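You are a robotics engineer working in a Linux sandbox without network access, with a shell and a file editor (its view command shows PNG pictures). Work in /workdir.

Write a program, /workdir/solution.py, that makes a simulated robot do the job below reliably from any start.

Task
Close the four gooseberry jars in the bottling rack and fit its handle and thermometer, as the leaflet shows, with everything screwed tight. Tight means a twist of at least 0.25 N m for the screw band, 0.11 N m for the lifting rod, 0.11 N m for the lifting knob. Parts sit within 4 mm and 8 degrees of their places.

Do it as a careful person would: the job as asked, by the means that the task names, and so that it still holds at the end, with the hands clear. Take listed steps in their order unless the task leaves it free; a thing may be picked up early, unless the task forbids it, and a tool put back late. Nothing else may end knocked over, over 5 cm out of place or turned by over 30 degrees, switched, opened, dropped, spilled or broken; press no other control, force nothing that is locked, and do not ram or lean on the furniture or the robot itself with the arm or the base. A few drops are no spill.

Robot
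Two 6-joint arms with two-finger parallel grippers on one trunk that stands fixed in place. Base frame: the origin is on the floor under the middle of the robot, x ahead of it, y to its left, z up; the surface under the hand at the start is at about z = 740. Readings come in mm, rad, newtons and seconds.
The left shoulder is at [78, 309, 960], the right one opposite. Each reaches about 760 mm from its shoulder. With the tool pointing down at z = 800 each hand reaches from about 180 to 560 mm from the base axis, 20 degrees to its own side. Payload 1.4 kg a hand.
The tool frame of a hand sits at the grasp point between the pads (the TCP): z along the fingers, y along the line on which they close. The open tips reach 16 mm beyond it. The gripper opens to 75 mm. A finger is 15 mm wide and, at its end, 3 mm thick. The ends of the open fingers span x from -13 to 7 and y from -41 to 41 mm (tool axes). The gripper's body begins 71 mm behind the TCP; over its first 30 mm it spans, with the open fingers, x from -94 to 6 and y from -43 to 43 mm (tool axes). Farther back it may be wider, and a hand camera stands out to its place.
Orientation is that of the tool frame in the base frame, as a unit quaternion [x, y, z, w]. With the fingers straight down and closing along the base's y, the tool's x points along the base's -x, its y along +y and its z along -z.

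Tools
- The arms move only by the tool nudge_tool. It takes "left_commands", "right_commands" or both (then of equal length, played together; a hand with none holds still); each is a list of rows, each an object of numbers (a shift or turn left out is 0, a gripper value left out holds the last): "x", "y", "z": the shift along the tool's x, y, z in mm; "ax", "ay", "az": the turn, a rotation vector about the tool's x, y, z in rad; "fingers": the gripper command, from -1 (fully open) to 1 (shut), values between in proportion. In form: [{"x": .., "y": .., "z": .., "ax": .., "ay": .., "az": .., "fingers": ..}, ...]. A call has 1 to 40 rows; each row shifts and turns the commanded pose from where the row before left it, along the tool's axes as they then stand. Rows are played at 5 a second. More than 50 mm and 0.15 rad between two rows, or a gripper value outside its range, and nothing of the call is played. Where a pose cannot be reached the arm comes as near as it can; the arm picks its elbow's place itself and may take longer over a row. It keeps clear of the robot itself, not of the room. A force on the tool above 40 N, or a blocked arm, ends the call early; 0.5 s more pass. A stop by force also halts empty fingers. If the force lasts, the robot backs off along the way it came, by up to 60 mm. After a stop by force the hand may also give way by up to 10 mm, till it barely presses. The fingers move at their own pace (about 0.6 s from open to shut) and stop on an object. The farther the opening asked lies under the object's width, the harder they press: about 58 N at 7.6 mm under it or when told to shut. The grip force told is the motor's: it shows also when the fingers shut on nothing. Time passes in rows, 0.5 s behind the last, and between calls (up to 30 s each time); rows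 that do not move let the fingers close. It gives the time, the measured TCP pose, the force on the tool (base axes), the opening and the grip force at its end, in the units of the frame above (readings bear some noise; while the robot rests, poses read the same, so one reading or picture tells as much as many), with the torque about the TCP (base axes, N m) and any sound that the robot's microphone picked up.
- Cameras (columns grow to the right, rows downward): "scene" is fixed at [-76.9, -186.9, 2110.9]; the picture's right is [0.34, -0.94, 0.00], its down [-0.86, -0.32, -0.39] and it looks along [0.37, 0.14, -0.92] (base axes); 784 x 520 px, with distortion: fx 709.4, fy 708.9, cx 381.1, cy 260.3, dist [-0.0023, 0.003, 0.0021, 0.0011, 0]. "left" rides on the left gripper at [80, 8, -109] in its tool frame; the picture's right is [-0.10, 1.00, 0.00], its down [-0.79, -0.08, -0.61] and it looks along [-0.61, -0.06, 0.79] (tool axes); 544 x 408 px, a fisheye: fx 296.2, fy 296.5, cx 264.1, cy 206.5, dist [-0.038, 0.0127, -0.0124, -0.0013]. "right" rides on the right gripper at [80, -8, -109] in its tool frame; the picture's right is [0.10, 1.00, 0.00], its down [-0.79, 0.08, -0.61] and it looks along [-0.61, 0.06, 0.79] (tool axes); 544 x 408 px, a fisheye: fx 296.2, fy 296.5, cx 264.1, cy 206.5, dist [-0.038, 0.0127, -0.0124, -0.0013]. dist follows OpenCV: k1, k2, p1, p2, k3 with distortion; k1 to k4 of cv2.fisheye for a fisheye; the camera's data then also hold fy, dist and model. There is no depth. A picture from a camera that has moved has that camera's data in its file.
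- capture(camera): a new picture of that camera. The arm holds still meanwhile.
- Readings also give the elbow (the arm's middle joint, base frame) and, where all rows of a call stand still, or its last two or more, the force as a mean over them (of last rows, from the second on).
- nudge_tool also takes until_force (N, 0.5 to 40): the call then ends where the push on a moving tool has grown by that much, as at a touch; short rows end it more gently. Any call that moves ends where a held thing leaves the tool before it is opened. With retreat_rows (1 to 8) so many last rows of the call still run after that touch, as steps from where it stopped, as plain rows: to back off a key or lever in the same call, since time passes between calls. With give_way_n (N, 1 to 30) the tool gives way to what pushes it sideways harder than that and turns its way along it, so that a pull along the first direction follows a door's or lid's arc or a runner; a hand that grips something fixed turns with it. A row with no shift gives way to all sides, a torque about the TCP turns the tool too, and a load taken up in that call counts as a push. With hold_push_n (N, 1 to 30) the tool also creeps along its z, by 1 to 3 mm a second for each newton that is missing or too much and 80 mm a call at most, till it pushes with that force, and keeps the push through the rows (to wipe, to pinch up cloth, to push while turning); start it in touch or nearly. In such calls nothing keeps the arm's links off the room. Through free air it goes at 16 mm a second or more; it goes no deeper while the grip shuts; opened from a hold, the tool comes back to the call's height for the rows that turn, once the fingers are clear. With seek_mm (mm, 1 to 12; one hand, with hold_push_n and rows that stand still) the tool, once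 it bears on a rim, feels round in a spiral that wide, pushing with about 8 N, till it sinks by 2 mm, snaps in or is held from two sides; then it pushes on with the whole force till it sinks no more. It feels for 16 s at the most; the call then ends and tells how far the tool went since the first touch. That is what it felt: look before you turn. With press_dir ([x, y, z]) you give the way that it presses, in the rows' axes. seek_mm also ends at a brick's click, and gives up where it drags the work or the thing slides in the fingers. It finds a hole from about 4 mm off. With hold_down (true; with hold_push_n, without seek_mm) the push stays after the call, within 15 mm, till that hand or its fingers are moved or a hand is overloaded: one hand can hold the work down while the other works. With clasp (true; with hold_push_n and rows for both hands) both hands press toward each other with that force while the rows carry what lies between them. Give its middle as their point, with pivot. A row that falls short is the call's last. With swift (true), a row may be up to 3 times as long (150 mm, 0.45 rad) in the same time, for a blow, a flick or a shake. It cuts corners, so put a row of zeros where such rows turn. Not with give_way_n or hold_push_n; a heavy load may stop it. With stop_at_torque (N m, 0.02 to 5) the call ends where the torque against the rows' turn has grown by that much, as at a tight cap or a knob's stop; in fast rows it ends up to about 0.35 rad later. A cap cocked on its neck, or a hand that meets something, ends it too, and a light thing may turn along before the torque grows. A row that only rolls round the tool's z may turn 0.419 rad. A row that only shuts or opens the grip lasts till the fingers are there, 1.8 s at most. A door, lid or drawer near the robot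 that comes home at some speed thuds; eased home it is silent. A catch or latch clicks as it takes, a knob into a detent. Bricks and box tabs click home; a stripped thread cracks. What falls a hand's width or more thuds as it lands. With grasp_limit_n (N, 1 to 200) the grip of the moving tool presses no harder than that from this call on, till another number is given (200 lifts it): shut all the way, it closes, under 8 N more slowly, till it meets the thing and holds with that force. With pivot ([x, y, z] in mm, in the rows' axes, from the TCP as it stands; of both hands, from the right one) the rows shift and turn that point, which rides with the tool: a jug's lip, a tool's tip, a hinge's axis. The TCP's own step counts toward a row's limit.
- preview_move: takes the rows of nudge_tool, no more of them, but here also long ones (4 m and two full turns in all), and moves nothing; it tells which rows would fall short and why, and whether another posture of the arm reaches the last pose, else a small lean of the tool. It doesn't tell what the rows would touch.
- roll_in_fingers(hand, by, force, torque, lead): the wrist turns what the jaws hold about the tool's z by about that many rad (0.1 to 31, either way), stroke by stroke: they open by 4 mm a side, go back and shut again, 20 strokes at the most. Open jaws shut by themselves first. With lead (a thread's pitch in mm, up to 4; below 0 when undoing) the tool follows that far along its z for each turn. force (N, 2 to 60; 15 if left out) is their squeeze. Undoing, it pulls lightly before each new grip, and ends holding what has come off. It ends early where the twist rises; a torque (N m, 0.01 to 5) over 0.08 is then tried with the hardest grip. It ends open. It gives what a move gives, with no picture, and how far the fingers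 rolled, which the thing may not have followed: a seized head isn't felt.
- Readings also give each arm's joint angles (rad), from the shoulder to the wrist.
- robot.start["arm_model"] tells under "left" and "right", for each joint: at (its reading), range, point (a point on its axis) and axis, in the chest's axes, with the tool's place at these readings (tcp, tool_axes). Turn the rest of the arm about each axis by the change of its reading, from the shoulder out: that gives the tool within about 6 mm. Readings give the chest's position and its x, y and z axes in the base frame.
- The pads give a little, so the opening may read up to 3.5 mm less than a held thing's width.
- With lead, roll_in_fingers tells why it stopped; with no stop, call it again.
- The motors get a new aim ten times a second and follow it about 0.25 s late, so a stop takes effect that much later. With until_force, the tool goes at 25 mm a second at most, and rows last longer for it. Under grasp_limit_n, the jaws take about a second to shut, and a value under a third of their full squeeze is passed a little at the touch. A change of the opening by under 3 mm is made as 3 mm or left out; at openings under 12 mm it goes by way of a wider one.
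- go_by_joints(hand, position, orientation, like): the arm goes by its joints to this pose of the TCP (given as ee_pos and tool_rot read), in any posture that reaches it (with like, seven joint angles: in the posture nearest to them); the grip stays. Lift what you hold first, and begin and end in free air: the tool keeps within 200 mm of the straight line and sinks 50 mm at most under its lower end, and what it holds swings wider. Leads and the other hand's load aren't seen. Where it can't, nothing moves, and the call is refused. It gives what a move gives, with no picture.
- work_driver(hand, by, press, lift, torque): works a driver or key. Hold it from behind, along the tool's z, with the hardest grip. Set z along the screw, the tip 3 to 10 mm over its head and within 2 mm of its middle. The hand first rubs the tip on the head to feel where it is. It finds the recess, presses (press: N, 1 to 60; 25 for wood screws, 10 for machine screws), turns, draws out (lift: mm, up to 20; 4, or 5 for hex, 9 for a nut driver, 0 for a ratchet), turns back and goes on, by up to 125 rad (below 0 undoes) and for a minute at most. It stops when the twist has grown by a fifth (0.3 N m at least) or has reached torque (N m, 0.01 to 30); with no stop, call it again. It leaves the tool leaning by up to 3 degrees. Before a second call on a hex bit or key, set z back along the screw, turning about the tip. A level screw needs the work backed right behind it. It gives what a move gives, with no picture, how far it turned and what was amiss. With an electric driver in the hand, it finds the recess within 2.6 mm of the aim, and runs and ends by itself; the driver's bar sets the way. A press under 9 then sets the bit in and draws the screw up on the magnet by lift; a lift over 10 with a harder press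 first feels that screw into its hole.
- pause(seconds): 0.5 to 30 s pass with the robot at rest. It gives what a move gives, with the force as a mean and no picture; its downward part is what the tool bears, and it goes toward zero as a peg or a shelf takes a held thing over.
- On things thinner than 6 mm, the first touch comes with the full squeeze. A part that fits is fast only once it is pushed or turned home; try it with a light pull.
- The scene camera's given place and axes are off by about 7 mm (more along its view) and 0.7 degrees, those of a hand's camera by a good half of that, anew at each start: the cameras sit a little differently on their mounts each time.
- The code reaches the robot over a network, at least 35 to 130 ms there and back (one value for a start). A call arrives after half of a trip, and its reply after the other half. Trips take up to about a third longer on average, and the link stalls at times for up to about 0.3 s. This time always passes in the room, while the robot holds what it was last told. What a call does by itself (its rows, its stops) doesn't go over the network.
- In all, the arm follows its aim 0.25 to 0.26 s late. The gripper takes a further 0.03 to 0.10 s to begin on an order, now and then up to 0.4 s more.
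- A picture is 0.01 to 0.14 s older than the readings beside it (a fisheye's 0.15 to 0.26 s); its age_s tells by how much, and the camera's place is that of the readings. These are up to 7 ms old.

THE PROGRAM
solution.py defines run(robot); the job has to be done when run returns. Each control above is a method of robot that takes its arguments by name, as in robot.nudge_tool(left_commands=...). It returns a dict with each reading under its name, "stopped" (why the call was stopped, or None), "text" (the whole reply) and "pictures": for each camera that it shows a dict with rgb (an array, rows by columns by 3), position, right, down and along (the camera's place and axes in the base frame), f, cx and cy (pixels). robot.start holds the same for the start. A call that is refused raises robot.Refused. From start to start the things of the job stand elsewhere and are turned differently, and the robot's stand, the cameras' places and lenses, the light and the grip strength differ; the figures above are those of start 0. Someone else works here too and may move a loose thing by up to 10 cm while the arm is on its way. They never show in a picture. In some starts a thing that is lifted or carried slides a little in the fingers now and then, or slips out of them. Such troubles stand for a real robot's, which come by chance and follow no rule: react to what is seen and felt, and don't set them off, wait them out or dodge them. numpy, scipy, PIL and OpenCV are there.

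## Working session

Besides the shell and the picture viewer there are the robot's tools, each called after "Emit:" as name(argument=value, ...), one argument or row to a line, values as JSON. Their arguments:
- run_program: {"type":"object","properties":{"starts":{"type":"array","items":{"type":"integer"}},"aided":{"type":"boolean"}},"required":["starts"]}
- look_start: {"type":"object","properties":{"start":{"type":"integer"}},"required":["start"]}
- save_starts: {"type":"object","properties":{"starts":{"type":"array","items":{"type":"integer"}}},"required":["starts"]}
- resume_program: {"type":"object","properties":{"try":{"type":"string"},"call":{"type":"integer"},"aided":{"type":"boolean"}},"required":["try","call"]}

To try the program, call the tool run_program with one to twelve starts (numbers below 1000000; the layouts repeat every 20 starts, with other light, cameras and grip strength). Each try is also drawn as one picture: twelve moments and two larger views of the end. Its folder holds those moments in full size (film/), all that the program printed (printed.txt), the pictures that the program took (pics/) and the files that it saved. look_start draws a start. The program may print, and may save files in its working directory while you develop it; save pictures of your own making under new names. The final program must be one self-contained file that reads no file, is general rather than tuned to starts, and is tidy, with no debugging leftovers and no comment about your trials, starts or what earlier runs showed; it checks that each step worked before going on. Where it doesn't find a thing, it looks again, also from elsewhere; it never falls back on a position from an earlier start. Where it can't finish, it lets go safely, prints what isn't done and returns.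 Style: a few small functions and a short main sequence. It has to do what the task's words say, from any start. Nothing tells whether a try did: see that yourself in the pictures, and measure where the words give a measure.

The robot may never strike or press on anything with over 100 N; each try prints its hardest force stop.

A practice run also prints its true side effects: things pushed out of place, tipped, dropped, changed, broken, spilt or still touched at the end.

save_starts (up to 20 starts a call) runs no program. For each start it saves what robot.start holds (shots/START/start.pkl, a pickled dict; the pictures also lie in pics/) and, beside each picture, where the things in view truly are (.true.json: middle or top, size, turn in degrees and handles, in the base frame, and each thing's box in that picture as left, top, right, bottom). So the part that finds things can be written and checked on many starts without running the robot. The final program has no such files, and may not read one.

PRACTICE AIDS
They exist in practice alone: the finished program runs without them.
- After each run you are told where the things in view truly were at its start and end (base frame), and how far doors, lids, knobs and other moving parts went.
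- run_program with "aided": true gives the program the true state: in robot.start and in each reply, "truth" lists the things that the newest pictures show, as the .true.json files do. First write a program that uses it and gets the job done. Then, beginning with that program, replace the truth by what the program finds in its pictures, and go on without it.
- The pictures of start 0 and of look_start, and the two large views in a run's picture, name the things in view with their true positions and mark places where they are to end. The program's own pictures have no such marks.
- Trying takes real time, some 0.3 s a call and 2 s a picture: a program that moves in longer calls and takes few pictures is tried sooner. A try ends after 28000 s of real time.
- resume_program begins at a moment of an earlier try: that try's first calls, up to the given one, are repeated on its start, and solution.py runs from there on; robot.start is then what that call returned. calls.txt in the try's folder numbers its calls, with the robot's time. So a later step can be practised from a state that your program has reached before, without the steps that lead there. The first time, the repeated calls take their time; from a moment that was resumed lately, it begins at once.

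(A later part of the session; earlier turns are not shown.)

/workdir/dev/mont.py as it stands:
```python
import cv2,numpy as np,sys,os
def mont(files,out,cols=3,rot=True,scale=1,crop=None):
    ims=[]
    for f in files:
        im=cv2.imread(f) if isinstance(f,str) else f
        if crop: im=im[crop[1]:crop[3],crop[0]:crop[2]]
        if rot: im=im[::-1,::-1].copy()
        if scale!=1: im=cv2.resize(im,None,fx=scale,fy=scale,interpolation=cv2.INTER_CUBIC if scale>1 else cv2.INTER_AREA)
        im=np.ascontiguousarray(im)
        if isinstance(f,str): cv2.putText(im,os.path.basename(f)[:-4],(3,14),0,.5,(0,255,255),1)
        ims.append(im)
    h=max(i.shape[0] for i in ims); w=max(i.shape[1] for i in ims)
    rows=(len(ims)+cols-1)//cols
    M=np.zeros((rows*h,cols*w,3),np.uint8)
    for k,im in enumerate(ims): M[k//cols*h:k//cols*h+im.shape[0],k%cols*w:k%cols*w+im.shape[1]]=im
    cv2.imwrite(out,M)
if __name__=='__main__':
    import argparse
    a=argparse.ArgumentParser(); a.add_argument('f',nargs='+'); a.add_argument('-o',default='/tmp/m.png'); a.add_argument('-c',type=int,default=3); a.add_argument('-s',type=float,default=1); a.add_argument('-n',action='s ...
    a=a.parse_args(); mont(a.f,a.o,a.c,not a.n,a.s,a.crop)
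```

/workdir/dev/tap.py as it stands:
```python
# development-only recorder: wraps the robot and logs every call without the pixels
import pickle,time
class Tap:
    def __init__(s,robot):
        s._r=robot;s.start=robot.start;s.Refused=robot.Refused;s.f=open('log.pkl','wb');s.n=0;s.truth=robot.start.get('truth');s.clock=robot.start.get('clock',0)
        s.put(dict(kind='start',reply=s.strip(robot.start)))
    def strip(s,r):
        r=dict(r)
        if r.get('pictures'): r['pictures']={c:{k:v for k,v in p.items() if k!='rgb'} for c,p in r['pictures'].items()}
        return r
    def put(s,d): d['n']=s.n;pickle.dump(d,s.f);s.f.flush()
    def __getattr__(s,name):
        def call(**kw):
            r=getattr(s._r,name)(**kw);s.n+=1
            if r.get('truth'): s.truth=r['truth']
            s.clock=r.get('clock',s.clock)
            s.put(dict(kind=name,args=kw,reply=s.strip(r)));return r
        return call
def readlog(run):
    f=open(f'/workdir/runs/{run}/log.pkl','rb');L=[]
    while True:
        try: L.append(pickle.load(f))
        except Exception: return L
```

```bash
cd /workdir && cat src/a_geo.py src/b_arm.py
```

```text
import itertools

import cv2
import numpy as np
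from scipy.optimize import least_squares
from scipy.spatial.transform import Rotation

TABLE = 740.0
UP = np.array([0.0, 0.0, 1.0])


class Trouble(Exception):
    """A step did not work."""


# ---------------------------------------------------------------- geometry

def unit(v):
    return v / (np.linalg.norm(v, axis=-1, keepdims=True) + 1e-12)


def turn(vector):
    """Rotation matrix of a rotation vector."""
    return cv2.Rodrigues(np.asarray(vector, float))[0]


def turn_of(matrix):
    """Rotation vector of a rotation matrix."""
    return Rotation.from_matrix(matrix[:3, :3]).as_rotvec()


def frame(place=(0, 0, 0), axes=np.eye(3)):
    """One pose or many, from places and axes."""
    pose = np.zeros(np.broadcast_shapes(np.shape(place)[:-1], np.shape(axes)[:-2]) + (4, 4))
    pose[..., :3, :3], pose[..., :3, 3], pose[..., 3, 3] = axes, place, 1
    return pose


def spin(degrees):
    return turn([0, 0, np.radians(degrees)])


def carry(pose, points):
    return np.asarray(points, float) @ pose[:3, :3].T + pose[:3, 3]


def inverse(pose):
    return frame(-pose[:3, :3].T @ pose[:3, 3], pose[:3, :3].T)


def shifted(pose, by):
    return frame(pose[..., :3, 3] + by, pose[..., :3, :3])


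def nudged(pose, step):
    """The pose shifted by step[:3] and turned about itself by step[3:], in base axes."""
    return frame(pose[:3, 3] + step[:3], turn(step[3:]) @ pose[:3, :3])


def gap(a, b):
    """The step that takes pose a to pose b."""
    return np.r_[b[:3, 3] - a[:3, 3], turn_of(b[:3, :3] @ a[:3, :3].T)]


def squared(axes):
    u, _, vt = np.linalg.svd(np.asarray(axes, float))
    return u @ vt


def heading(pose):
    return np.degrees(np.arctan2(pose[1, 0], pose[0, 0]))


def lean(pose):
    return np.degrees(np.arccos(np.clip(pose[2, 2], -1, 1)))


def wrapped(degrees, period=360):
    return (degrees + period / 2) % period - period / 2


def pointing(yaw, pitch=0.0):
    """Tool axes: fingers down, tipped forward by pitch, the whole turned by yaw (degrees)."""
    return spin(yaw) @ turn([0, -np.radians(pitch), 0]) @ np.diag([-1.0, 1.0, -1.0])


def compass(count, offset=0.0):
    """Level unit vectors all round."""
    angles = np.radians(offset) + np.arange(count) * 2 * np.pi / count
    return np.c_[np.cos(angles), np.sin(angles), np.zeros(count)]


# ---------------------------------------------------------------- arms

JOINTS = [0, 1, 3, 4, 5, 6]
PLAY = np.radians([0.14, 0.02, 0.02, 0.02, 0.05, 0.02])
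DRAG = np.array([1.5, 4, 2, 1.5, 1.5, 1.5]) * 1e-3
STILL = np.array([1.2, 1.5, 2.5, 4, 4, 4]) * 1e-3
ROW_KEYS = ("x", "y", "z", "ax", "ay", "az")
OPEN = 75.0

# A chain's errors: joint offsets, the camera's seat, the joints' give under weight, a shift of the whole.
ERROR_MEAN = np.r_[np.zeros(12), np.radians([0.03, 0.09, 0.15, 0.18]), np.zeros(3)]
ERROR_SPREAD = np.r_[np.radians([1.2, 1.2, 1.2, 3, 2, 2]), [2.5] * 3, np.radians([0.25] * 3),
                     np.radians([0.03, 0.04, 0.08, 0.1]), [6.0] * 3]


def turns(axis, angles):
    """Rotation matrices about one axis."""
    cross = np.cross(np.eye(3), axis)
    angles = np.asarray(angles)[..., None, None]
    return np.eye(3) + np.sin(angles) * cross + (1 - np.cos(angles)) * (cross @ cross)


def angle_about(axis, a, b):
    return np.arctan2(np.cross(a, b) @ axis, (a * b).sum(-1) - (a @ axis) * (b @ axis))


def apply(matrices, vectors):
    return (matrices @ vectors[..., None])[..., 0]


class Chain:
    """An arm's kinematics, as read and as they truly are."""

    def __init__(self, start, side):
        model, chest = start["arm_model"][side], np.array(start["chest position"])
        self.rest = np.array(model["at"])[JOINTS]
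        self.low, self.high = np.array(model["range"])[JOINTS].T
        self.points = np.array(model["point"])[JOINTS] + chest
        self.axes = unit(np.array(model["axis"])[JOINTS])
        self.tool = frame(model["tcp"] + chest, squared(np.transpose(model["tool_axes"])))
        self.mount = inverse(self.tool) @ camera_pose(start["pictures"][side])
        self.wrist = self.points[4] + self.axes[4] * ((self.points[5] - self.points[4]) @ self.axes[4])
        self.errors = ERROR_MEAN.copy()

    def links(self, angles):
        """Tool poses, and each joint's place and axis, for one or many postures."""
        axes, origin = np.eye(3), np.zeros(3)
        places, lines = [], []
        for j, (point, axis) in enumerate(zip(self.points, self.axes)):
            place = origin + axes @ point
            axes = axes @ turns(axis, angles[..., j] - self.rest[j])
            origin = place - axes @ point
            places.append(origin + axes @ point)
            lines.append(axes @ axis)
        return frame(origin, axes) @ self.tool, np.stack(places, -2), np.stack(lines, -2)

    def solve(self, poses):
        """Joint angles for one or many tool poses, and how far they keep from their ends (below 0: out of reach)."""
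        moved = poses @ inverse(self.tool)
        base, shoulder, elbow, hinge = self.points[:4]
        first, side, fifth, sixth = self.axes[[0, 1, 4, 5]]
        wrist = apply(moved[..., :3, :3], self.wrist) + moved[..., :3, 3]
        swing = angle_about(first, self.wrist - base, wrist - base)
        back = turns(first, -swing)
        wrist, axes = apply(back, wrist - base) + base, back @ moved[..., :3, :3]
        sway = np.arcsin(np.clip((axes @ sixth) @ side, -1, 1)) - np.arcsin(sixth @ side)
        sway = sway * np.sign(np.cross(fifth, sixth) @ side)
        pitch = angle_about(side, turns(fifth, sway) @ sixth, axes @ sixth)
        roll = angle_about(sixth, fifth, (turns(fifth, -sway) @ turns(side, -pitch) @ axes) @ fifth)
        span = wrist - turns(side, pitch) @ (self.wrist - hinge) - shoulder
        upper, fore = elbow - shoulder, hinge - elbow
        cosine = ((span * span).sum(-1) - upper @ upper - fore @ fore) / (2 * np.sqrt((upper @ upper) * (fore @ fore)))
        bend = np.arccos(np.clip(cosine, -1, 1)) - angle_about(side, upper, fore)
        lift = angle_about(side, upper + turns(side, bend) @ fore, span)
        angles = self.rest + np.stack([swing, lift, bend, pitch - lift - bend, sway, roll], -1)
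        angles = wrapped(angles - (self.low + self.high) / 2, 2 * np.pi) + (self.low + self.high) / 2
        room = np.minimum(angles - self.low, self.high - angles).min(-1)
        return angles, np.minimum(room, 5 * (0.985 - cosine))

    def twist(self, angles, errors):
        """How far the joints truly stand from their readings."""
        tool, places, lines = self.links(angles)
        centres = np.concatenate([(places[..., 1:3, :] + places[..., 2:4, :]) / 2, places[..., 4:, :],
                                  (tool @ [-40, 0, -110, 1])[..., None, :3]], -2)
        weights = np.array([15, 14, 4.5, 4, 8]) * 1e-3
        twist = np.zeros(angles.shape) + errors[:6]
        for j in range(1, 5):
            lever = weights[j - 1:] @ (centres[..., j - 1:, :] - places[..., j:j + 1, :])
            twist[..., j] += errors[11 + j] * (np.cross(UP, lever) * lines[..., j, :]).sum(-1)
        return twist

    def shift(self, errors):
        """The readings are about right where the hand works, whatever the joints' offsets."""
        return errors[16:] + self.tool[:3, 3] - self.links(self.rest + self.twist(self.rest, errors))[0][:3, 3]

    def true_tool(self, angles, errors=None):
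        errors = self.errors if errors is None else errors
        return shifted(self.links(angles + self.twist(angles, errors))[0], self.shift(errors))

    def true_mount(self, errors=None):
        return nudged(self.mount, (self.errors if errors is None else errors)[6:12])

    def readings_for(self, poses):
        """The joint readings at which the tool truly has these poses, and the room left to the joints' ends."""
        angles = self.solve(shifted(poses, -self.shift(self.errors)))[0]
        angles = angles - self.twist(angles, self.errors)
        reached = np.abs(self.true_tool(angles) - poses)[..., :3, 3].max(-1) < 1
        return angles, np.where(reached, self.solve(self.links(angles)[0])[1], -1)


def line(start, end, step=30.0, swing=6.0):
    """Poses along a straight move, at most step mm and swing degrees apart."""
    whole = gap(start, end)
    count = int(max(np.linalg.norm(whole[:3]) / step, np.degrees(np.linalg.norm(whole[3:])) / swing)) + 1
    return np.array([nudged(start, whole * (i + 1) / count) for i in range(count)])


def grip_command(width):
    return float(np.clip(1 - 2 * width / OPEN, -1, 1))


class Arm:
    """One arm, moved and read in true poses. Its aim leads the joints by their sag and their drag."""

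    def __init__(self, robot, side):
        self.robot, self.side, self.chain = robot, side, Chain(robot.start, side)
        self.angles, self.slack, self.sag, self.way = self.chain.rest, np.zeros(6), np.zeros(6), np.zeros(6)
        self.note(robot.start)
        self.aim = self.read

    def note(self, reply):
        self.reply = reply
        self.width, self.force, self.torque, self.squeeze = (
            np.array(reply[f"{self.side}_{k}"]) for k in ("gripper_width", "contact_force", "ft_torque", "grasp_force"))
        self.note_pose(frame(reply[self.side + "_ee_pos"], Rotation.from_quat(reply[self.side + "_tool_rot"]).as_matrix()))

    def note_pose(self, read):
        self.read = read
        self.pass_by(self.chain.solve(read)[0])

    def pass_by(self, angles):
        """Follow the play in the gears as the motors go to new angles."""
        self.slack = np.clip(self.slack - (angles - self.angles), -PLAY, PLAY)
        self.angles = angles

    @property
    def pose(self):
        return self.chain.true_tool(self.angles + self.slack)

    def send(self, rows, **options):
        """Play rows; where the robot has moved the aim itself, take the aim anew from the readings."""
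        self.note(self.robot.nudge_tool(**{self.side + "_commands": rows}, **options))
        halted = bool(self.reply["stopped"]) or "out of reach" in self.reply["text"]
        if halted or {"hold_push_n", "give_way_n"} & set(options):
            self.aim = self.read
        return not halted

    def rows_to(self, goals):
        rows = []
        for goal in goals:
            for pose in line(self.aim, goal, 49, 8.4):
                step = inverse(self.aim) @ pose
                rows.append(dict(zip(ROW_KEYS, np.r_[step[:3, 3], turn_of(step)].tolist())))
                self.aim = pose
        return rows

    def follow_angles(self, postures, width=None, rest=0, **options):
        """Go through postures, a row each; False if the robot stopped short."""
        aims = []
        for last, posture in zip([self.angles + self.slack, *postures], postures):
            self.way = np.where(np.abs(posture - last) > STILL, np.sign(posture - last), self.way)
            aims.append(posture + self.sag + self.way * (DRAG + PLAY))
        rows = self.rows_to(self.chain.links(np.array(aims))[0]) + [{"x": 0.0} for _ in range(rest)]
        if width is not None:
            rows[0]["fingers"] = grip_command(width)
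        for angles in postures[:-1] if np.abs(postures[-1] - self.angles).max() > 0.1 else ():
            self.pass_by(angles)
        return all(self.send(rows[i:i + 40], **options) for i in range(0, len(rows), 40))

    def postures(self, poses):
        angles, room = self.chain.readings_for(np.asarray(poses))
        if room.min() < -0.02:
            raise Trouble(f"the {self.side} hand cannot reach {np.round(poses[-1][:3, 3])}")
        return angles

    def follow(self, poses, **options):
        return self.follow_angles(self.postures(poses), **options)

    def glide(self, pose, step=30.0, **options):
        """Move in a straight line."""
        return self.follow(line(self.pose, pose, step), **options)

    def swing_path(self, start, end):
        """Postures from one to another, easing in and out."""
        poses = self.chain.links(np.linspace(start, end, 5))[0]
        steps = np.array([gap(a, b) for a, b in zip(poses, poses[1:])])
        count = int(max(np.linalg.norm(steps[:, :3], axis=1).sum() / 36, np.linalg.norm(steps[:, 3:], axis=1).sum() / 0.115)) + 2
        pace = np.minimum(np.minimum(np.arange(count) + 0.6, count - 0.4 - np.arange(count)), 1.5)
        return start + np.cumsum(pace)[:, None] / pace.sum() * (end - start)

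    def swing(self, pose, **options):
        """Move by the joints."""
        return self.follow_angles(self.swing_path(self.angles, self.postures([pose])[0]), **options)

    def trim(self):
        """In free air: learn the sag from how far the joints trail their aim."""
        trail = self.chain.solve(self.aim)[0] - self.angles - self.slack - self.way * (DRAG + PLAY)
        self.sag = np.clip(0.25 * self.sag + 0.75 * trail, -0.03, 0.03)

    def settle(self, pose, within=0.7, tries=5):
        """Correct the aim till the hand rests at a pose in free air; small errors of the wrist are left to the big joints."""
        for _ in range(tries):
            miss = gap(self.pose, pose)
            if np.linalg.norm(miss[:3]) < within and np.linalg.norm(miss[3:]) < 0.015:
                break
            self.trim()
            now = self.angles + self.slack
            tool, places, lines = self.chain.links(now)
            sweep = np.cross(lines, tool[:3, 3] - places).T
            move = self.postures([pose])[0] - now
            spared = np.where(np.abs(move[3:]) < 0.006, move[3:], 0)
            self.follow_angles([now + move + np.r_[np.linalg.solve(sweep[:, :3], sweep[:, 3:] @ spared), -spared]], rest=1)

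    def grip(self, width, **options):
        """Set the fingers and wait for them."""
        self.send([{"fingers": grip_command(width)}, {"x": 0.0}], **options)

    def look(self):
        picture = self.robot.capture(camera=self.side)["pictures"][self.side]
        self.note_pose(camera_pose(picture) @ inverse(self.chain.mount))
        view = View(picture, self.pose @ self.chain.true_mount())
        view.angles, view.tool = self.angles + self.slack, self.pose
        hide_hand(view, self.width)
        return view
```

```bash
cd /workdir && cat src/c_view.py src/c_hand.py
```

```text
# ---------------------------------------------------------------- pictures

BRIGHT = np.array([1, 1, 1.0]) / 3
WARM = np.array([1, 0, -1.0]) / 2


def camera_pose(picture):
    return frame(picture["position"], squared(np.transpose([picture[k] for k in ("right", "down", "along")])))


class View:
    """A picture with its lens, its camera's pose and the pixels that the hand leaves free."""

    def __init__(self, picture, pose):
        self.pose, self.dist, self.fisheye = pose, picture["dist"], picture["model"] == "fisheye"
        self.focal = np.array([picture["f"], picture["fy"]])
        self.centre = np.array([picture["cx"], picture["cy"]])
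        self.rgb = cv2.GaussianBlur(np.float32(picture["rgb"]), (0, 0), 0.6)
        self.free = np.ones(self.rgb.shape[:2], np.uint8)
        if self.fisheye:
            rows, columns = np.indices(self.free.shape)
            self.free[np.hypot(columns - self.centre[0], rows - self.centre[1]) > 0.98 * self.focal[0]] = 0

    @property
    def eye(self):
        return self.pose[:3, 3]

    def bend(self, radius):
        """The lens's factor on an angle (fisheye) or on its tangent."""
        k, square = self.dist, radius * radius
        return 1 + square * (k[0] + square * (k[1] + (square * (k[2] + square * k[3]) if self.fisheye else 0)))

    def pixels(self, points):
        local = (np.asarray(points, float) - self.eye) @ self.pose[:3, :3]
        off = np.hypot(local[..., 0], local[..., 1]) + 1e-9
        angle = np.minimum(np.arctan2(off, local[..., 2]), 1.3)
        radius = angle if self.fisheye else np.tan(angle)
        return local[..., :2] * (radius * self.bend(radius) / off)[..., None] * self.focal + self.centre

    def rays(self, pixels):
        flat = (np.asarray(pixels, float) - self.centre) / self.focal
        radius = seen = np.linalg.norm(flat, axis=-1, keepdims=True)
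        for _ in range(8):
            radius = np.minimum(seen / self.bend(radius), 1.3)
        angle = radius if self.fisheye else np.arctan(radius)
        return np.concatenate([unit(flat) * np.sin(angle), np.cos(angle)], -1) @ self.pose[:3, :3].T

    def ground(self, pixels, height):
        rays = self.rays(pixels)
        return self.eye + rays * (height - self.eye[2]) / rays[..., 2:]

    def shows(self, pixels):
        return sample(self.free, pixels, cv2.INTER_NEAREST) > 0

    def colours(self, pixels):
        return sample(self.rgb, pixels)


def sample(image, pixels, method=cv2.INTER_LINEAR):
    pixels = np.float32(pixels)
    flat = pixels.reshape(-1, 2)
    grid = np.resize(flat, (len(flat) // 1024 + 1, 1024, 2))
    values = cv2.remap(image, grid, None, method).reshape(-1, *image.shape[2:])
    return values[:len(flat)].reshape(pixels.shape[:-1] + image.shape[2:])


class Edges:
    """Points on a thing's visible edges, in its own frame.

    Each has the edge's direction, a direction that leads across it, and the change of colour that way
    (zeros where any change will do)."""

    def __init__(self, points, along, across, change):
        self.points = np.reshape(points, (-1, 3)).astype(float)
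        self.along, self.across, self.change = (np.broadcast_to(a, self.points.shape) for a in (along, across, change))

    def fields(self):
        return self.points, self.along, self.across, self.change

    def __getitem__(self, chosen):
        return Edges(*(a[chosen] for a in self.fields()))

    def __add__(self, other):
        return Edges(*(np.vstack(pair) for pair in zip(self.fields(), other.fields())))

    def drawn(self, view, pose):
        """Pixels and unit normals in a view."""
        pixels, along, across = view.pixels(carry(pose, [self.points, self.points + 0.3 * self.along,
                                                         self.points + 0.3 * self.across]))
        normals = unit((along - pixels)[:, ::-1] * [1, -1])
        return pixels, normals * np.where(((across - pixels) * normals).sum(1) < 0, -1, 1)[:, None]


def steps_across(view, pixels, normals, change, reach):
    """For each edge point, the size of the colour step at half-pixel offsets along its normal."""
    offsets = np.arange(-reach - 1, reach + 1.01, 0.5)
    line = pixels[:, None] + offsets[:, None] * normals[:, None]
    sideways = (normals[:, ::-1] * [1, -1])[:, None]
    profile = sum(view.colours(line + k * sideways) for k in (-1, 0, 1)) / 3
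    steps = profile[:, 2:] - profile[:, :-2]
    sizes = np.where(change.any(1)[:, None], (steps * change[:, None]).sum(2), np.linalg.norm(steps, axis=2) / 1.7)
    return offsets[1:-1], sizes * view.shows(line[:, 1:-1])


def find_edges(view, pose, edges, reach):
    """The edges that the view can show, where it has them, their normals and their strength."""
    pixels, normals = edges.drawn(view, pose)
    shown = view.shows(pixels)
    edges, pixels, normals = edges[shown], pixels[shown], normals[shown]
    offsets, sizes = steps_across(view, pixels, normals, edges.change, reach)
    left, middle, right = sizes[:, :-2], sizes[:, 1:-1], sizes[:, 2:]
    peaks = middle * ((middle >= left) & (middle >= right))
    best = np.argmax(np.sqrt(np.maximum(peaks, 0)) * np.exp(-0.5 * (offsets[1:-1] / reach) ** 2), 1)
    a, b, c, strength = (v[np.arange(len(best)), best] for v in (left, middle, right, peaks))
    offset = offsets[best + 1] + 0.5 * np.clip(0.5 * (a - c) / np.minimum(a - 2 * b + c, -1e-6), -1, 1)
    return edges, pixels + offset[:, None] * normals, normals, np.clip((strength - 1.5) / 4, 0, 1)


class Fit:
    """A pose fitted to edges, with the share of them that it meets and its information matrix."""

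    def __init__(self, pose, share, count, information):
        self.pose, self.share, self.count, self.information = pose, share, count, information


def fit_pose(views, pose, outline, spread, reaches=(6, 4, 3, 2, 2), pivot=(0, 0, 0)):
    """Move a pose till the outline lies on the views' edges; spread is its prior about the pivot (mm and degrees, base axes)."""
    prior = pose = pose @ frame(pivot)
    stiffness = 1 / (np.r_[spread[:3], np.radians(spread[3:])] + 1e-6) ** 2
    probes = np.diag([0.1, 0.1, 0.1, 0.002, 0.002, 0.002])
    back = inverse(frame(pivot))
    for reach in reaches:
        found = [(v, *find_edges(v, pose @ back, outline(carry(inverse(pose @ back), v.eye)), reach)) for v in views]
        trust = np.concatenate([f[4] for f in found])

        def misses(at):
            return np.concatenate([((v.pixels(carry(at @ back, e.points)) - px) * n).sum(1) for v, e, px, n, _ in found])

        miss = misses(pose)
        slope = np.array([(misses(nudged(pose, p)) - miss) / p.sum() for p in probes])
        for _ in range(3):
            weights = trust / (1 + (miss / (0.25 * reach + 0.1)) ** 2) ** 2
            information = (slope * weights) @ slope.T
            step = np.linalg.solve(information + np.diag(stiffness), stiffness * gap(pose, prior) - slope @ (weights * miss))
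            pose = nudged(pose, step)
            miss = misses(pose)
    met = trust * (np.abs(miss) < 0.8)
    return Fit(pose @ back, met.sum() / max(len(met), 1), met.sum(), information)


# ---------------------------------------------------------------- the hand's shape

# Slices of a finger: z, the x of its slanted edge, its thickness. Its straight edge is at x = 6.
FINGER = np.array([[16, -4, 2.5], [8, -13, 4], [0, -21, 6], [-10, -30, 8.5], [-20, -39, 12.5], [-30, -52, 16.5],
                   [-40, -68, 20], [-52, -92, 23], [-66, -94, 24]])


def finger_slices(width, side):
    """Corners of each slice of one finger, in the tool's frame."""
    return np.array([[[x, side * (width / 2 + y), z] for x in (6, back) for y in (0, thick)] for z, back, thick in FINGER])


def block(xs, ys, zs):
    return np.array(list(itertools.product(xs, ys, zs)), float)


def hand_shape(width):
    """Points over the fingers, the gripper's body, the camera and the wrist, in the tool's frame."""
    fingers = np.concatenate([finger_slices(width, side) for side in (-1, 1)])
    between = [fingers[:, :2] + share * (fingers[:, 2:] - fingers[:, :2]) for share in (0, 0.33, 0.67, 1)]
    return np.vstack([np.reshape(between, (-1, 3)), block(range(-94, 7, 20), range(-50, 51, 20), [-64]),
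                      block([62, 80, 100], [-26, -9, 9, 26], [-92, -125]), block([25, 45], [-10, 10], [-112]),
                      block([-85, -44, -3], [-40, 0, 40], [-120, -160, -200, -240])])


def hand_points(poses, width):
    return hand_shape(width) @ np.swapaxes(poses[..., :3, :3], -1, -2) + poses[..., None, :3, 3]


def hide(view, points, margin):
    """Take the hull of some points out of the view's free pixels."""
    hull = cv2.convexHull(np.int32(np.round(view.pixels(points))))
    cv2.fillConvexPoly(view.free, hull, 0)
    cv2.polylines(view.free, [hull], True, 0, 2 * margin)


def hide_hand(view, width):
    for side in (-1, 1):
        slices = carry(view.tool, finger_slices(width, side))
        for index in range(len(slices) - 1):
            hide(view, slices[index:index + 2].reshape(-1, 3), 3 + index // 2)
    for y in range(-50, 50, 20):
        hide(view, carry(view.tool, block([-94, 6], [y, y + 20], [-63, -80, -100, -130])), 6)
```

```bash
cd /workdir && cat src/d_rack.py src/e_parts.py; cat dev/lib.py
```

```text
# ---------------------------------------------------------------- the rack

POCKETS = np.array([[47, -47, 0], [47, 47, 0], [-47, -47, 0], [-47, 47, 0.0]])
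SLEEVE = np.array([75.0, 0, 0])


def circle(centre, radius, change, count=32):
    out = compass(count)
    return Edges(centre + radius * out, np.cross(UP, out), out, change)


def hexagon(centre, apothem, change, count=6):
    out = np.repeat(compass(6, 30), count, 0)
    along = np.cross(UP, out)
    spots = np.tile(np.linspace(-0.42, 0.42, count), 6)[:, None] * apothem
    return Edges(centre + apothem * out + spots * along, along, out, change)


def facing(edges, eye):
    return (unit(eye - edges.points) * edges.across).sum(1)


def rack_outline(eye, filled=()):
    """The pockets' rims and the plate's sides, less what the pockets, the sleeve and jars in them hide."""
    out = np.repeat(compass(4), 20, 0)
    along = np.cross(UP, out)
    plate = Edges(out * [89.3, 87.3, 0] + np.tile(np.linspace(-62, 62, 20), 4)[:, None] * along + 4.6 * UP, along, out, WARM)
    edges = plate[facing(plate, eye) < 0]
    for index, pocket in enumerate(POCKETS):
        outer, inner = hexagon(pocket + 26 * UP, 30, -BRIGHT), hexagon(pocket + 26 * UP, 26.8, BRIGHT)
        edges += outer[facing(outer, eye) > 0.15]
        if index not in filled:
            edges += inner[facing(inner, eye) < -0.15]
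    sight = unit(eye - edges.points)
    heights = np.arange(7, 100, 3.0)
    passing = edges.points[:, None] + sight[:, None] * ((heights - edges.points[:, 2:]) / sight[:, 2:])[..., None]
    blocked = (np.linalg.norm((passing - SLEEVE)[..., :2], axis=2) < 12) & (heights < 52)
    for index, pocket in enumerate(POCKETS):
        inside = ((passing - pocket) @ compass(6, 30).T).max(2)
        blocked |= (inside < 32) & (heights < 26) | (inside < 28) & (index in filled)
    return edges[~(blocked & (heights > edges.points[:, 2:] + 1.5)).any(1)]


def blueness(rgb):
    return (rgb[..., 2] - rgb[..., 0]) / (rgb[..., 2] + rgb[..., 0] + 20)


def table_grid(step, height, near=(450, 0), half=(300, 650)):
    x, y = np.meshgrid(*(np.arange(c - h, c + h + 1e-6, step) for c, h in zip(near[:2], half)), indexing="ij")
    return np.stack([x, y, np.full(x.shape, float(height))], -1)


def disc_mean(image, radius):
    kernel = np.float32(np.hypot(*np.ogrid[-int(radius):int(radius) + 1, -int(radius):int(radius) + 1]) <= radius)
    return cv2.filter2D(np.float32(image), -1, kernel / kernel.sum())


def rack_guess(view, near=(450, 0), half=(300, 500)):
    """The place on the table that is bluest against its surroundings."""
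    grid = table_grid(4, TABLE + 12, near, half)
    pixels = view.pixels(grid)
    blue = blueness(view.colours(pixels))
    blue = np.minimum(np.where(view.shows(pixels), blue, np.median(blue)), 0.2)
    inner = disc_mean(blue, 22)
    score = inner - (disc_mean(blue, 34) * 34 ** 2 - disc_mean(blue, 27) * 27 ** 2) / (34 ** 2 - 27 ** 2)
    score += disc_mean(blue > 0.1, 22) / 4
    return frame([*grid.reshape(-1, 3)[score.argmax(), :2], TABLE])


def edge_score(view, pose, edges, shifts, reach):
    """How well the edges are met when their picture is shifted by each of some pixel offsets."""
    pixels, normals = edges.drawn(view, pose)
    moved = pixels + shifts[:, None]
    steps = ((view.colours(moved + reach * normals) - view.colours(moved - reach * normals)) * edges.change).sum(2)
    return (np.tanh(steps / 15) * view.shows(moved)).mean(1)


def spot_rack(view, guess, doubt, yaws=(0,), scales=(1,)):
    """The rack's pose as one view has it; the guess may be off by doubt pixels."""
    loose = [30, 30, 30, 6, 6, 6]
    shifts = table_grid(2, 0, (0, 0), (doubt, doubt))[..., :2].reshape(-1, 2)
    trials = []
    for yaw in yaws:
        for scale in scales:
            pose = frame(view.eye + scale * (guess[:3, 3] - view.eye), spin(yaw) @ guess[:3, :3])
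            scores = edge_score(view, pose, rack_outline(carry(inverse(pose), view.eye)), shifts, 1.5)
            ray = view.rays(view.pixels(pose[:3, 3]) + shifts[scores.argmax()])
            swing = turn(np.cross(unit(pose[:3, 3] - view.eye), ray))
            trials.append((scores.max(), frame(view.eye + swing @ (pose[:3, 3] - view.eye), swing @ pose[:3, :3])))
    trials.sort(key=lambda trial: -trial[0])
    fits = [fit_pose([view], pose, rack_outline, loose, (6, 5, 4, 3, 2, 2)) for _, pose in trials[:3]]
    return max(fits, key=lambda fit: fit.count)


# ---------------------------------------------------------------- calibration

class Sighting:
    """The rack's pose in a hand camera's frame, with the joint angles at the time."""

    def __init__(self, view, fit):
        self.angles, self.local = view.angles, inverse(view.pose) @ fit.pose
        noise = np.linalg.inv(fit.information * 4 + 1e-6 * np.eye(6)) + np.diag(np.r_[[0.3] * 3, np.radians([0.07] * 3)] ** 2)
        self.whiten = np.linalg.cholesky(np.linalg.inv(noise)).T


def calibrate(sightings, rack):
    """Set the chains' errors so that all sightings (a list for each chain) show one level rack; returns its pose."""
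    def unpack(x):
        return frame([x[0], x[1], TABLE], spin(x[2])), ERROR_MEAN + ERROR_SPREAD * x[3:].reshape(len(sightings), -1)

    def misses(x):
        rack, errors = unpack(x)
        result = [x[3:]]
        for (chain, seen), error in zip(sightings.items(), errors):
            racks = chain.true_tool(np.array([s.angles for s in seen]), error) @ chain.true_mount(error) @ [s.local for s in seen]
            steps = np.c_[racks[:, :3, 3] - rack[:3, 3], Rotation.from_matrix(racks[:, :3, :3] @ rack[:3, :3].T).as_rotvec()]
            steps = apply(np.array([s.whiten for s in seen]), steps)
            result.append((steps / (1 + (steps ** 2).sum(1, keepdims=True) / 15) ** 0.3).ravel())
        return np.concatenate(result)

    guess = np.r_[rack[:2, 3], heading(rack), np.ravel([(chain.errors - ERROR_MEAN) / ERROR_SPREAD for chain in sightings])]
    rack, errors = unpack(least_squares(misses, guess, ftol=1e-4, max_nfev=20).x)
    for chain, error in zip(sightings, errors):
        chain.errors = error
    return rack


def aimed(arm, target, axes, distance, above=-16.0):
    """The tool pose with these axes whose camera sees a point at that distance, so many degrees off its middle."""
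    mount = arm.chain.true_mount()
    sight = mount[:3, :3] @ [0, np.sin(np.radians(above)), np.cos(np.radians(above))]
    return frame(target - apply(axes, mount[:3, 3] + distance * sight), axes)


def bearing(arm, place):
    return np.degrees(np.arctan2(*(place[:2] - arm.chain.points[0, :2])[::-1]))


def rack_stations(arm, rack, floor):
    """Reachable poses over the floor height that see the rack from many sides, the most unlike ones first."""
    poses = []
    for tip, roll, sway, distance in itertools.product(range(-30, 41, 10), range(-100, 101, 20), (-20, 0, 20), range(220, 421, 40)):
        axes = spin(bearing(arm, rack[:3, 3])) @ turn(np.radians([sway, -tip, 0])) @ pointing(roll)
        poses.append(aimed(arm, rack[:3, 3] + 15 * UP, axes, distance, -20))
    poses = np.array(poses)
    angles, room = arm.chain.readings_for(poses)
    sight = rack[:3, 3] - (poses @ arm.chain.mount)[:, :3, 3]
    good = (room > 0.15) & (hand_points(poses, OPEN)[..., 2].min(1) > floor) & (unit(sight)[:, 2] < -0.7) & (poses[:, 0, 3] < 560)
    poses, angles, cost = poses[good], angles[good], np.linalg.norm(sight[good], axis=1) / 150
    chosen = [np.argmin(cost + np.abs(angles[:, 5]) + np.abs(angles[:, 4] - np.pi / 2))]
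    while len(chosen) < min(12, len(poses)):
        apart = np.linalg.norm((angles[:, None] - angles[chosen]) * [2, 1.5, 1.5, 1.5, 1.5, 0.7], axis=2).min(1)
        chosen.append(np.argmax(apart - 0.5 * cost))
    return poses[chosen]


def learn_arm(arm, rack, sightings, count=8):
    """Look at the rack from many postures and work out the arm's errors."""
    seen = []
    for pose in rack_stations(arm, rack, TABLE + 185):
        if arm.chain.readings_for(pose)[1] < 0.03 or not arm.swing(pose, rest=2):
            continue
        view = arm.look()
        fit = spot_rack(view, rack, 16) if seen else spot_rack(view, rack, 46, (-8, -4, 0, 4, 8), (0.94, 1, 1.06))
        if fit.share > 0.6 and fit.count > 60:
            seen.append(Sighting(view, fit))
            sightings[arm.chain] = seen
            rack = calibrate(sightings, rack)
        if len(seen) == count:
            break
    if len(seen) < 4:
        raise Trouble(f"the {arm.side} camera does not find the rack")
    return rack


# ---------------------------------------------------------------- the parts' shapes

ANY = np.zeros(3)
RED = np.array([1, -1, 0.0]) / 1.4


class Kind:
    """A part as a stack of cylinders (radius, bottom, top), with its tint against wood and other marked edges."""

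    def __init__(self, name, stack, tint=ANY, marks=None):
        self.name, self.stack, self.tint, self.marks = name, np.array(stack, float), tint, marks

    def crosses(self, points, rays):
        """Whether rays from points run into the stack."""
        radius, bottom, top = self.stack.T[:, :, None]
        square, half = (rays[:, :2] ** 2).sum(1) + 1e-9, (points * rays)[:, :2].sum(1)
        root = half ** 2 - square * ((points[:, :2] ** 2).sum(1) - (radius - 0.1) ** 2)
        side = (-half + np.sqrt(np.maximum(root, 0)) * [[[-1]], [[1]]]) / square
        ends = (np.array([bottom + 0.1, top - 0.1]) - points[:, 2]) / (rays[:, 2] + 1e-9)
        return (np.minimum(side[1], ends.max(0)) > np.maximum(np.maximum(side[0], ends.min(0)), 0) + 1e-6).any(0)

    def outline(self, eye):
        """The edges that show from an eye (in the part's frame)."""
        rows = []
        for radius, bottom, top in self.stack:
            out = compass(int(radius * 1.6) + 8)
            rows += [np.hstack([radius * out + z * UP, np.cross(UP, out), out + up * UP]) for z, up in ((bottom, -1), (top, 1))]
            graze = np.arccos(min(radius / (np.hypot(*eye[:2]) + 1e-9), 1))
            for angle in np.arctan2(eye[1], eye[0]) + np.array([-graze, graze]):
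                out = np.array([np.cos(angle), np.sin(angle), 0])
                rows += [np.r_[radius * out + z * UP, UP, out] for z in np.arange(bottom + 2, top - 1, 4 / np.sin(graze + 0.01))]
        points, along, across = np.split(np.vstack(rows), 3, 1)
        sight = unit(eye - points)
        edges = Edges(points, along, across, -self.tint * ~self.crosses(points, -sight)[:, None])[~self.crosses(points, sight)]
        return edges + self.marks(eye) if self.marks else edges


def opening(radius, height, change, side=1):
    """Marks for a hole in a part's top (side 1) or bottom (side -1)."""
    edges = circle(height * UP, radius, change, int(radius * 1.6) + 8)
    return lambda eye: edges[:None if side * (eye[2] - height) > 15 else 0]


def glass(eye):
    """Marks for the jar's six sides."""
    edges = hexagon(0 * UP, 26, ANY) + hexagon(47.5 * UP, 26, ANY)
    edges = edges[facing(edges, eye) > 0]
    out = np.repeat(compass(6), 8, 0)
    corners = Edges(30 * out + np.tile(np.linspace(4, 44, 8), 6)[:, None] * UP, UP, np.cross(UP, out), ANY)
    return edges + corners[(unit(eye * [1, 1, 0]) * out).sum(1) > -0.45]


JAR = Kind("jar", [(21.5, 4, 45.5), (12.5, 45.5, 58.5)], ANY, glass)
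RING = Kind("ring", [(21.9, 0, 3.5)], RED, opening(16.7, 3.5, RED))
LID = Kind("lid", [(21.0, 6, 10), (11.8, 10, 22)], -RED)
BAND = Kind("band", [(25.5, 0, 19.5)], ANY, opening(14.7, 20.5, BRIGHT))
THERMOMETER = Kind("thermometer", [(6.5, 0, 123), (8.5, 123, 143)])
ROD = Kind("rod", [(8, 0, 14), (6, 14, 87), (10, 87, 109), (3.8, 109, 121)])
KNOB = Kind("knob", [(10.5, 0, 15), (18.2, 15, 26)])
import os
os.environ.setdefault('OMP_NUM_THREADS','1');os.environ.setdefault('OPENBLAS_NUM_THREADS','1')
import glob,pickle,sys,json,time
for _f in sorted(glob.glob('/workdir/src/[a-y]_*.py')): exec(compile(open(_f).read(),_f,'exec'))
cv2.setNumThreads(1)
np.set_printoptions(precision=2,suppress=True,linewidth=200)
from mont import mont
from tap import Tap,readlog
def load(run): return pickle.load(open(f'/workdir/runs/{run}/log.pkl','rb'))
_look=Arm.look
def _look2(self):
    v=_look(self)
    if isinstance(self.robot,Tap):
        v.n=self.robot.n
        self.robot.put(dict(kind='view',side=self.side,pose=v.pose,tool=v.tool,angles=v.angles,width=float(self.width),errors=self.chain.errors,mount=self.chain.true_mount(),tag=getattr(self.robot,'tag','') if 'tag' in self.robot.__dict__ else ''))
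    return v
Arm.look=_look2
def picfiles(run):
    return [f for f in sorted(glob.glob(f'/workdir/runs/{run}/pics/*.png'),key=lambda f:int(os.path.basename(f).split('_')[0])) if not os.path.basename(f).startswith('000')]
def views(run,L=None,only=None):
    L=L or readlog(run);out=[];files=picfiles(run);k=-1
    ncap=sum(d['kind']=='capture' for d in L);files=files[len(files)-ncap:]
    for i,d in enumerate(L):
        if d['kind']=='capture': k+=1;c=d
        if d['kind']=='view' and (only is None or only(d)):
            p=dict(c['reply']['pictures'][d['side']]);assert d['side'] in files[k],(files[k],d['side'])
            p['rgb']=cv2.imread(files[k])[...,::-1]
            v=View(p,d['pose']);v.__dict__.update({k:d[k] for k in('tool','angles','width','errors','tag','n','side','mount')});v.file=files[k];v.raw=p['rgb'];v.truth=c['reply'].get('truth');hide_hand(v,v.width);out.append(v)
    return out
def resumed(robot,run,upto=10**9):
    L=readlog(run);now=robot.start;print('resume keys',[k for k in now if not k.startswith(('left','right'))])
    robot=Tap(robot);robot.start=L[0]['reply'];A={h:Arm(robot,h) for h in('left','right')}
    robot.f.seek(0);robot.f.truncate();robot.put(L[0])
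    for d in L:
        if d['n']>upto: break
        if d['kind']=='view': A[d['side']].chain.errors=d['errors']
    r=robot.pause(seconds=.5)
    for a in A.values(): a.note(r);a.aim=a.read
    return robot,A,L
class Zoom:
    """upright pinhole crop of a view about a 3D point; half = half width in mm at the point"""
    def __init__(s,v,point,half=45,size=560,gamma=1,up=UP):
        point=np.asarray(point,float);z=unit(point-v.eye);x=np.cross(z,up)
        if np.linalg.norm(x)<.15: x=-v.pose[:3,0]-z*(z@-v.pose[:3,0])
        x=unit(x);y=np.cross(z,x);s.R=np.c_[x,y,z];s.eye=v.eye;s.f=size/2/half*np.linalg.norm(point-v.eye);s.c=size/2;s.v=v
        g=np.stack(np.meshgrid(np.arange(size),np.arange(size)),-1)
        px=v.pixels(s.eye+s.rays(g)*100)
        im=cv2.remap(np.ascontiguousarray(v.raw),np.float32(px),None,cv2.INTER_CUBIC)
        if gamma!=1: im=np.uint8(255*(im/255.)**gamma)
        s.im=np.ascontiguousarray(im[...,::-1])
    def rays(s,g):
        g=np.asarray(g,float);return unit(np.concatenate([(g-s.c)/s.f,np.ones(g.shape[:-1]+(1,))],-1))@s.R.T
    def px(s,P):
        l=(np.asarray(P,float)-s.eye)@s.R;return l[...,:2]/l[...,2:]*s.f+s.c
    def dots(s,P,col=(0,0,255),r=1):
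        for p in s.px(np.reshape(P,(-1,3))):
            if np.abs(p).max()<5000: cv2.circle(s.im,tuple(np.round(p*16).astype(int).tolist()),int(r*16),col,-1,cv2.LINE_AA,4)
        return s
    def ring(s,pose,r,z,col=(0,0,255),n=36): return s.dots(carry(pose,compass(n)*r+z*UP),col)
    def text(s,t): cv2.putText(s.im,str(t),(3,14),0,.5,(0,0,255),1);return s
def show(zs,cols=3,out='/tmp/m.png'): mont([z.im if hasattr(z,'im') else z for z in zs],out,cols,False)
def tri(eyes,rays):
    A=sum(np.eye(3)-np.outer(r,r) for r in rays);b=sum((np.eye(3)-np.outer(r,r))@e for e,r in zip(eyes,rays));P=np.linalg.solve(A,b)
    return P,[np.linalg.norm(np.cross(P-e,r)) for e,r in zip(eyes,rays)]
def drawn(v,kind,T,half=40,size=400,gamma=1,centre=None,reach=2):
    z=Zoom(v,carry(T,[0,0,kind.stack[:,1:].mean() if centre is None else centre]),half,size,gamma)
    e=kind.outline(carry(inverse(T),v.eye));e,px,n,w=find_edges(v,T,e,reach);p0=v.pixels(carry(T,e.points));ok=(w>.3)&(np.abs(((px-p0)*n).sum(1))<.8)
    z.dots(carry(T,e.points[ok]),(255,0,0),1.3).dots(carry(T,e.points[~ok]),(0,0,255),1.3);return z
```

```bash
cd /workdir && cat dev/exp.py
```

```text
from lib import *
park={'left':frame([230,480,970],pointing(20)),'right':frame([230,-480,970],pointing(-20))}
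def say(a,t,goal=None):
    r=a.reply;m=gap(goal,a.pose) if goal is not None else np.r_[a.pose[:3,3],0,0,0]
    extra=' | '.join(l for l in r['text'].split('\n') if l and not l.startswith(('left_','right_','chest','clock','stopped')) and 'joints allow' not in l and 'a turn about' not in l)
    print(f"{a.robot.n:3d} {t:10s} p{m[:3].round(1)} r{np.degrees(m[3:]).round(1)} F{a.force.round(1)} T{a.torque[2]:.2f} w{a.width} g{a.squeeze} {r['stopped'] or ''} {extra[:300]}",flush=True)
def at(point,yaw,pitch,local=(0,0,8)):
    R=pointing(yaw,pitch);return frame(np.array(point,float)-R@np.array(local,float),R)
def up(T,h): return shifted(T,[0,0,h])
def hop(a,T,z):
    if a.pose[2,3]<z-5: a.glide(up(a.pose,z-a.pose[2,3]))
    a.swing(up(T,max(0,z-T[2,3])));a.glide(T,rest=1)
def truth(robot,name,near=None):
    for t in robot.truth or []:
        if name in t['name'] and (near is None or np.hypot(*(np.array(t['centre'][:2])-near[:2]))<45): print('   truth',t['name'],t['centre'],t['yaw'],t['tilt'],t['foot_top_z'])
def refit(a,rack,held=None,filled=()):
    v=a.look()
    if held is not None: hide(v,carry(a.pose,held),3)
    f=fit_pose([v],rack,lambda e:rack_outline(e,filled),[4,4,4,.3,.3,2]);print('rack',gap(rack,f.pose)[:3],np.degrees(gap(rack,f.pose)[3:]),f.share,f.count);return f.pose
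def cyl(T,pose,r,z0,z1): return carry(inverse(T)@pose,np.vstack([compass(12)*r+z*UP for z in(z0,z1)]))
def locate(a,kind,T,G,heights=(70,25),spread=(5,5,5,1,1,1)):
    V=[]
    for i,h in enumerate(heights):
        P=up(G,h)
        if i==0: P=shifted(P,-P[:3,0]*[1,1,0]*30);hop(a,P,930)
        else: a.glide(P,rest=2)
        V.append(a.look())
    f=fit_pose(V,T,kind.outline,spread,(10,6,4,3,2,2));print('located',kind.name,f.pose[:3,3],round(f.share,2));return f.pose
def exhibit(a,b):
    s=1 if a.side=='left' else -1
    P=frame([340,s*90,1000],pointing(0,20));hop(a,P,940);a.look()
    tgt=carry(a.pose,[0,0,12])
    for pitch,dz in((52,0),(80,0)):
        T=aimed(b,tgt,pointing(s*55,pitch),190,-22)
        if b.chain.readings_for(T)[1]>.02: b.swing(T,rest=2);b.look()
        else: print('no exhibit',pitch)
    b.swing(park[b.side])
def stepdown(a,P,hs,tag=''):
    for h in hs: a.follow([up(P,h)],rest=1);say(a,f'{tag}h{h}',P)
def pick(a,kind,T,hz,yaw,pitch,local,opening,force,heights=(70,25)):
    a.grip(opening);T=locate(a,kind,T,at(carry(T,hz*UP),yaw,pitch,local),heights);G=at(carry(T,hz*UP),yaw,pitch,local)
    a.settle(up(G,heights[-1]-5));a.glide(G,step=8,rest=1);a.settle(G);say(a,'settled',G);a.look()
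    a.grip(0,grasp_limit_n=force);say(a,'grip',G);a.look();held=inverse(a.pose)@T
    a.glide(up(G,40),step=8,rest=2);say(a,'lift',G);v=a.look()
    f=fit_pose([v],a.pose@held,kind.outline,[3,3,3,5,5,5]);h2=inverse(a.pose)@f.pose;print('held',held[:3,3],h2[:3,3],np.degrees(gap(held,h2)[3:]),f.share)
    return held
def putat(a,held,rack,local,yaw,clear,hull,filled):
    def goal():
        P=frame(carry(rack,local))@inverse(held);c=carry(rack,local);R=spin(yaw-heading(P)+180);return frame(c+R@(P[:3,3]-c),R@P[:3,:3])
    hop(a,up(goal(),clear+15),900);a.settle(up(goal(),clear+15));rack=refit(a,rack,hull,filled);P=goal();a.settle(up(P,clear),.3);say(a,'hover',P);a.look();return P
def turned(P,c,deg):
    R=spin(deg);return frame(c+R@(P[:3,3]-c),R@P[:3,:3])
def putat(a,held,rack,local,yaw,clear,hull,filled,z=880):
    def goal(yaw):
        P=frame(carry(rack,local))@inverse(held);return turned(P,carry(rack,local),yaw-heading(P)+180)
    if yaw is None:
        yaw=max(range(-180,180,10),key=lambda y:min(.3,a.chain.readings_for(np.array([goal(y),up(goal(y),max(clear+15,z-goal(y)[2,3]))]))[1].min())-abs(wrapped(y-bearing(a,goal(y)[:3,3])))/1000);print('yaw',yaw)
    hop(a,up(goal(yaw),clear+15),z);a.settle(up(goal(yaw),clear+15),1.5);rack=refit(a,rack,hull,filled);P=goal(yaw);a.settle(up(P,clear),.5);say(a,'hover',P);a.look();return P
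def reachable(a,T):
    d=unit((a.chain.points[0]-T[:3,3])*[1,1,0])
    for k in range(60):
        if a.chain.readings_for(shifted(T,d*k*4))[1]>.03: break
    return shifted(T,d*k*4)
def hop(a,T,z):
    if a.pose[2,3]<z-5: a.glide(reachable(a,up(a.pose,z-a.pose[2,3])))
    a.swing(reachable(a,up(T,max(0,z-T[2,3]))));a.glide(T,rest=1)
def pick(a,kind,T,hz,yaw,pitch,local,opening,force,heights=(70,25),lift=40):
    a.grip(opening,grasp_limit_n=200);T=locate(a,kind,T,at(carry(T,hz*UP),yaw,pitch,local),heights);G=at(carry(T,hz*UP),yaw,pitch,local)
    for h in(heights[-1]-5,10,4): a.settle(up(G,h),.5,2)
    a.settle(G,.8,2);say(a,'settled',G);a.look()
    a.grip(0,grasp_limit_n=force);say(a,'grip',G);a.look();held=inverse(a.pose)@T;held[1,3]-=carry(held,hz*UP)[1]
    a.glide(up(a.pose,lift),step=8,rest=2);say(a,'lift',G);v=a.look()
    f=fit_pose([v],a.pose@held,kind.outline,[1,1,1,3,3,.1],pivot=hz*UP);h2=inverse(a.pose)@f.pose;print('held',held[:3,3],h2[:3,3],np.degrees(gap(held,h2)[3:]),f.share)
    return h2
def locate(a,kind,T,G,heights=(70,25),spread=(5,5,5,1,1,1)):
    V=[]
    for i,h in enumerate(heights):
        P=up(G,h)
        if i==0: P=reachable(a,shifted(P,P[:3,0]*[1,1,0]*30));hop(a,P,960)
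        else: a.glide(P,rest=1)
        V.append(a.look())
    f=fit_pose(V,T,kind.outline,spread,(10,6,4,3,2,2));print('located',kind.name,f.pose[:3,3],round(f.share,2));return f.pose
def screw(a,held,hz,width,force,limit,span=(45,-45),strokes=8):
    P=a.pose;c=carry(P@held,hz*UP);y0=wrapped(heading(P)+180);b=bearing(a,c)
    def G(yaw,z): return up(turned(P,c,yaw-y0),z)
    yaw=y0;tot=0
    for stroke in range(strokes):
        z=a.pose[2,3]-P[2,3];out=[];ok=True
        while yaw>b+span[1]+10 and ok:
            ok=a.follow([G(yaw-k,z-3) for k in(5,10,15,20,25,30)],stop_at_torque=limit);tot+=yaw-wrapped(heading(a.pose)+180);yaw-=30
            out.append(f'{(carry(a.pose@held,hz*UP)-c).round(1)} F{a.force[2]} T{a.torque[2]}')
        print(stroke,round(tot),' | '.join(out),a.reply['stopped'] or '',[l for l in a.reply['text'].split('\n') if 'sound' in l]);a.look()
        if not ok: break
        z=a.pose[2,3]-P[2,3];yaw=wrapped(heading(a.pose)+180);a.follow([G(yaw,z)],width=width+12,rest=1,grasp_limit_n=200)
        a.follow([G(y,z) for y in np.linspace(yaw,b+span[0],13)[1:]]);yaw=b+span[0];a.settle(G(yaw,z),1,2);a.grip(0,grasp_limit_n=force)
def screw(a,P,c,width,force,limit,span=(45,-45),strokes=8,look=False):
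    """P: nominal grip pose (fixed height), c: point on axis"""
    y0=wrapped(heading(P)+180);b=bearing(a,c)
    def G(yaw,z): return up(turned(P,c,yaw-y0),z)
    tot=0
    for stroke in range(strokes):
        yaw=wrapped(heading(a.pose)+180);z=a.pose[2,3]-P[2,3];ok=True;t0=a.robot.clock
        if yaw>b+span[1]+10:
            ok=a.follow([G(y,z-3) for y in np.arange(yaw-6,b+span[1],-6)],stop_at_torque=limit);tot+=yaw-wrapped(heading(a.pose)+180)
            print(stroke,round(tot),f'z{z:.1f} F{a.force} T{a.torque[2]} t{a.robot.clock-t0:.1f}',a.reply['stopped'] or '',[l for l in a.reply['text'].split('\n') if 'sound' in l])
        if look: a.look()
        if not ok: break
        z=a.pose[2,3]-P[2,3];yaw=wrapped(heading(a.pose)+180);a.follow([G(yaw,z)],width=width+12,rest=1,grasp_limit_n=200)
        a.follow([G(y,0) for y in np.linspace(yaw,b+span[0],13)[1:]]);a.settle(G(b+span[0],0),1.5,2);a.grip(0,grasp_limit_n=force)
    return G
def curve(a,G,steps,z=-2):
    y0=wrapped(heading(a.pose)+180);z+=a.pose[2,3]-G(0,0)[2,3];out=[]
    for k in steps:
        a.follow([G(y0-k,z)]);out.append(f"{k}:{wrapped(y0-heading(a.pose)-180):.0f}/{a.torque[2]}"+''.join(l for l in a.reply['text'].split('\n') if 'sound' in l or 'stopped' in l))
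    print(' '.join(out),'g',a.squeeze)
```

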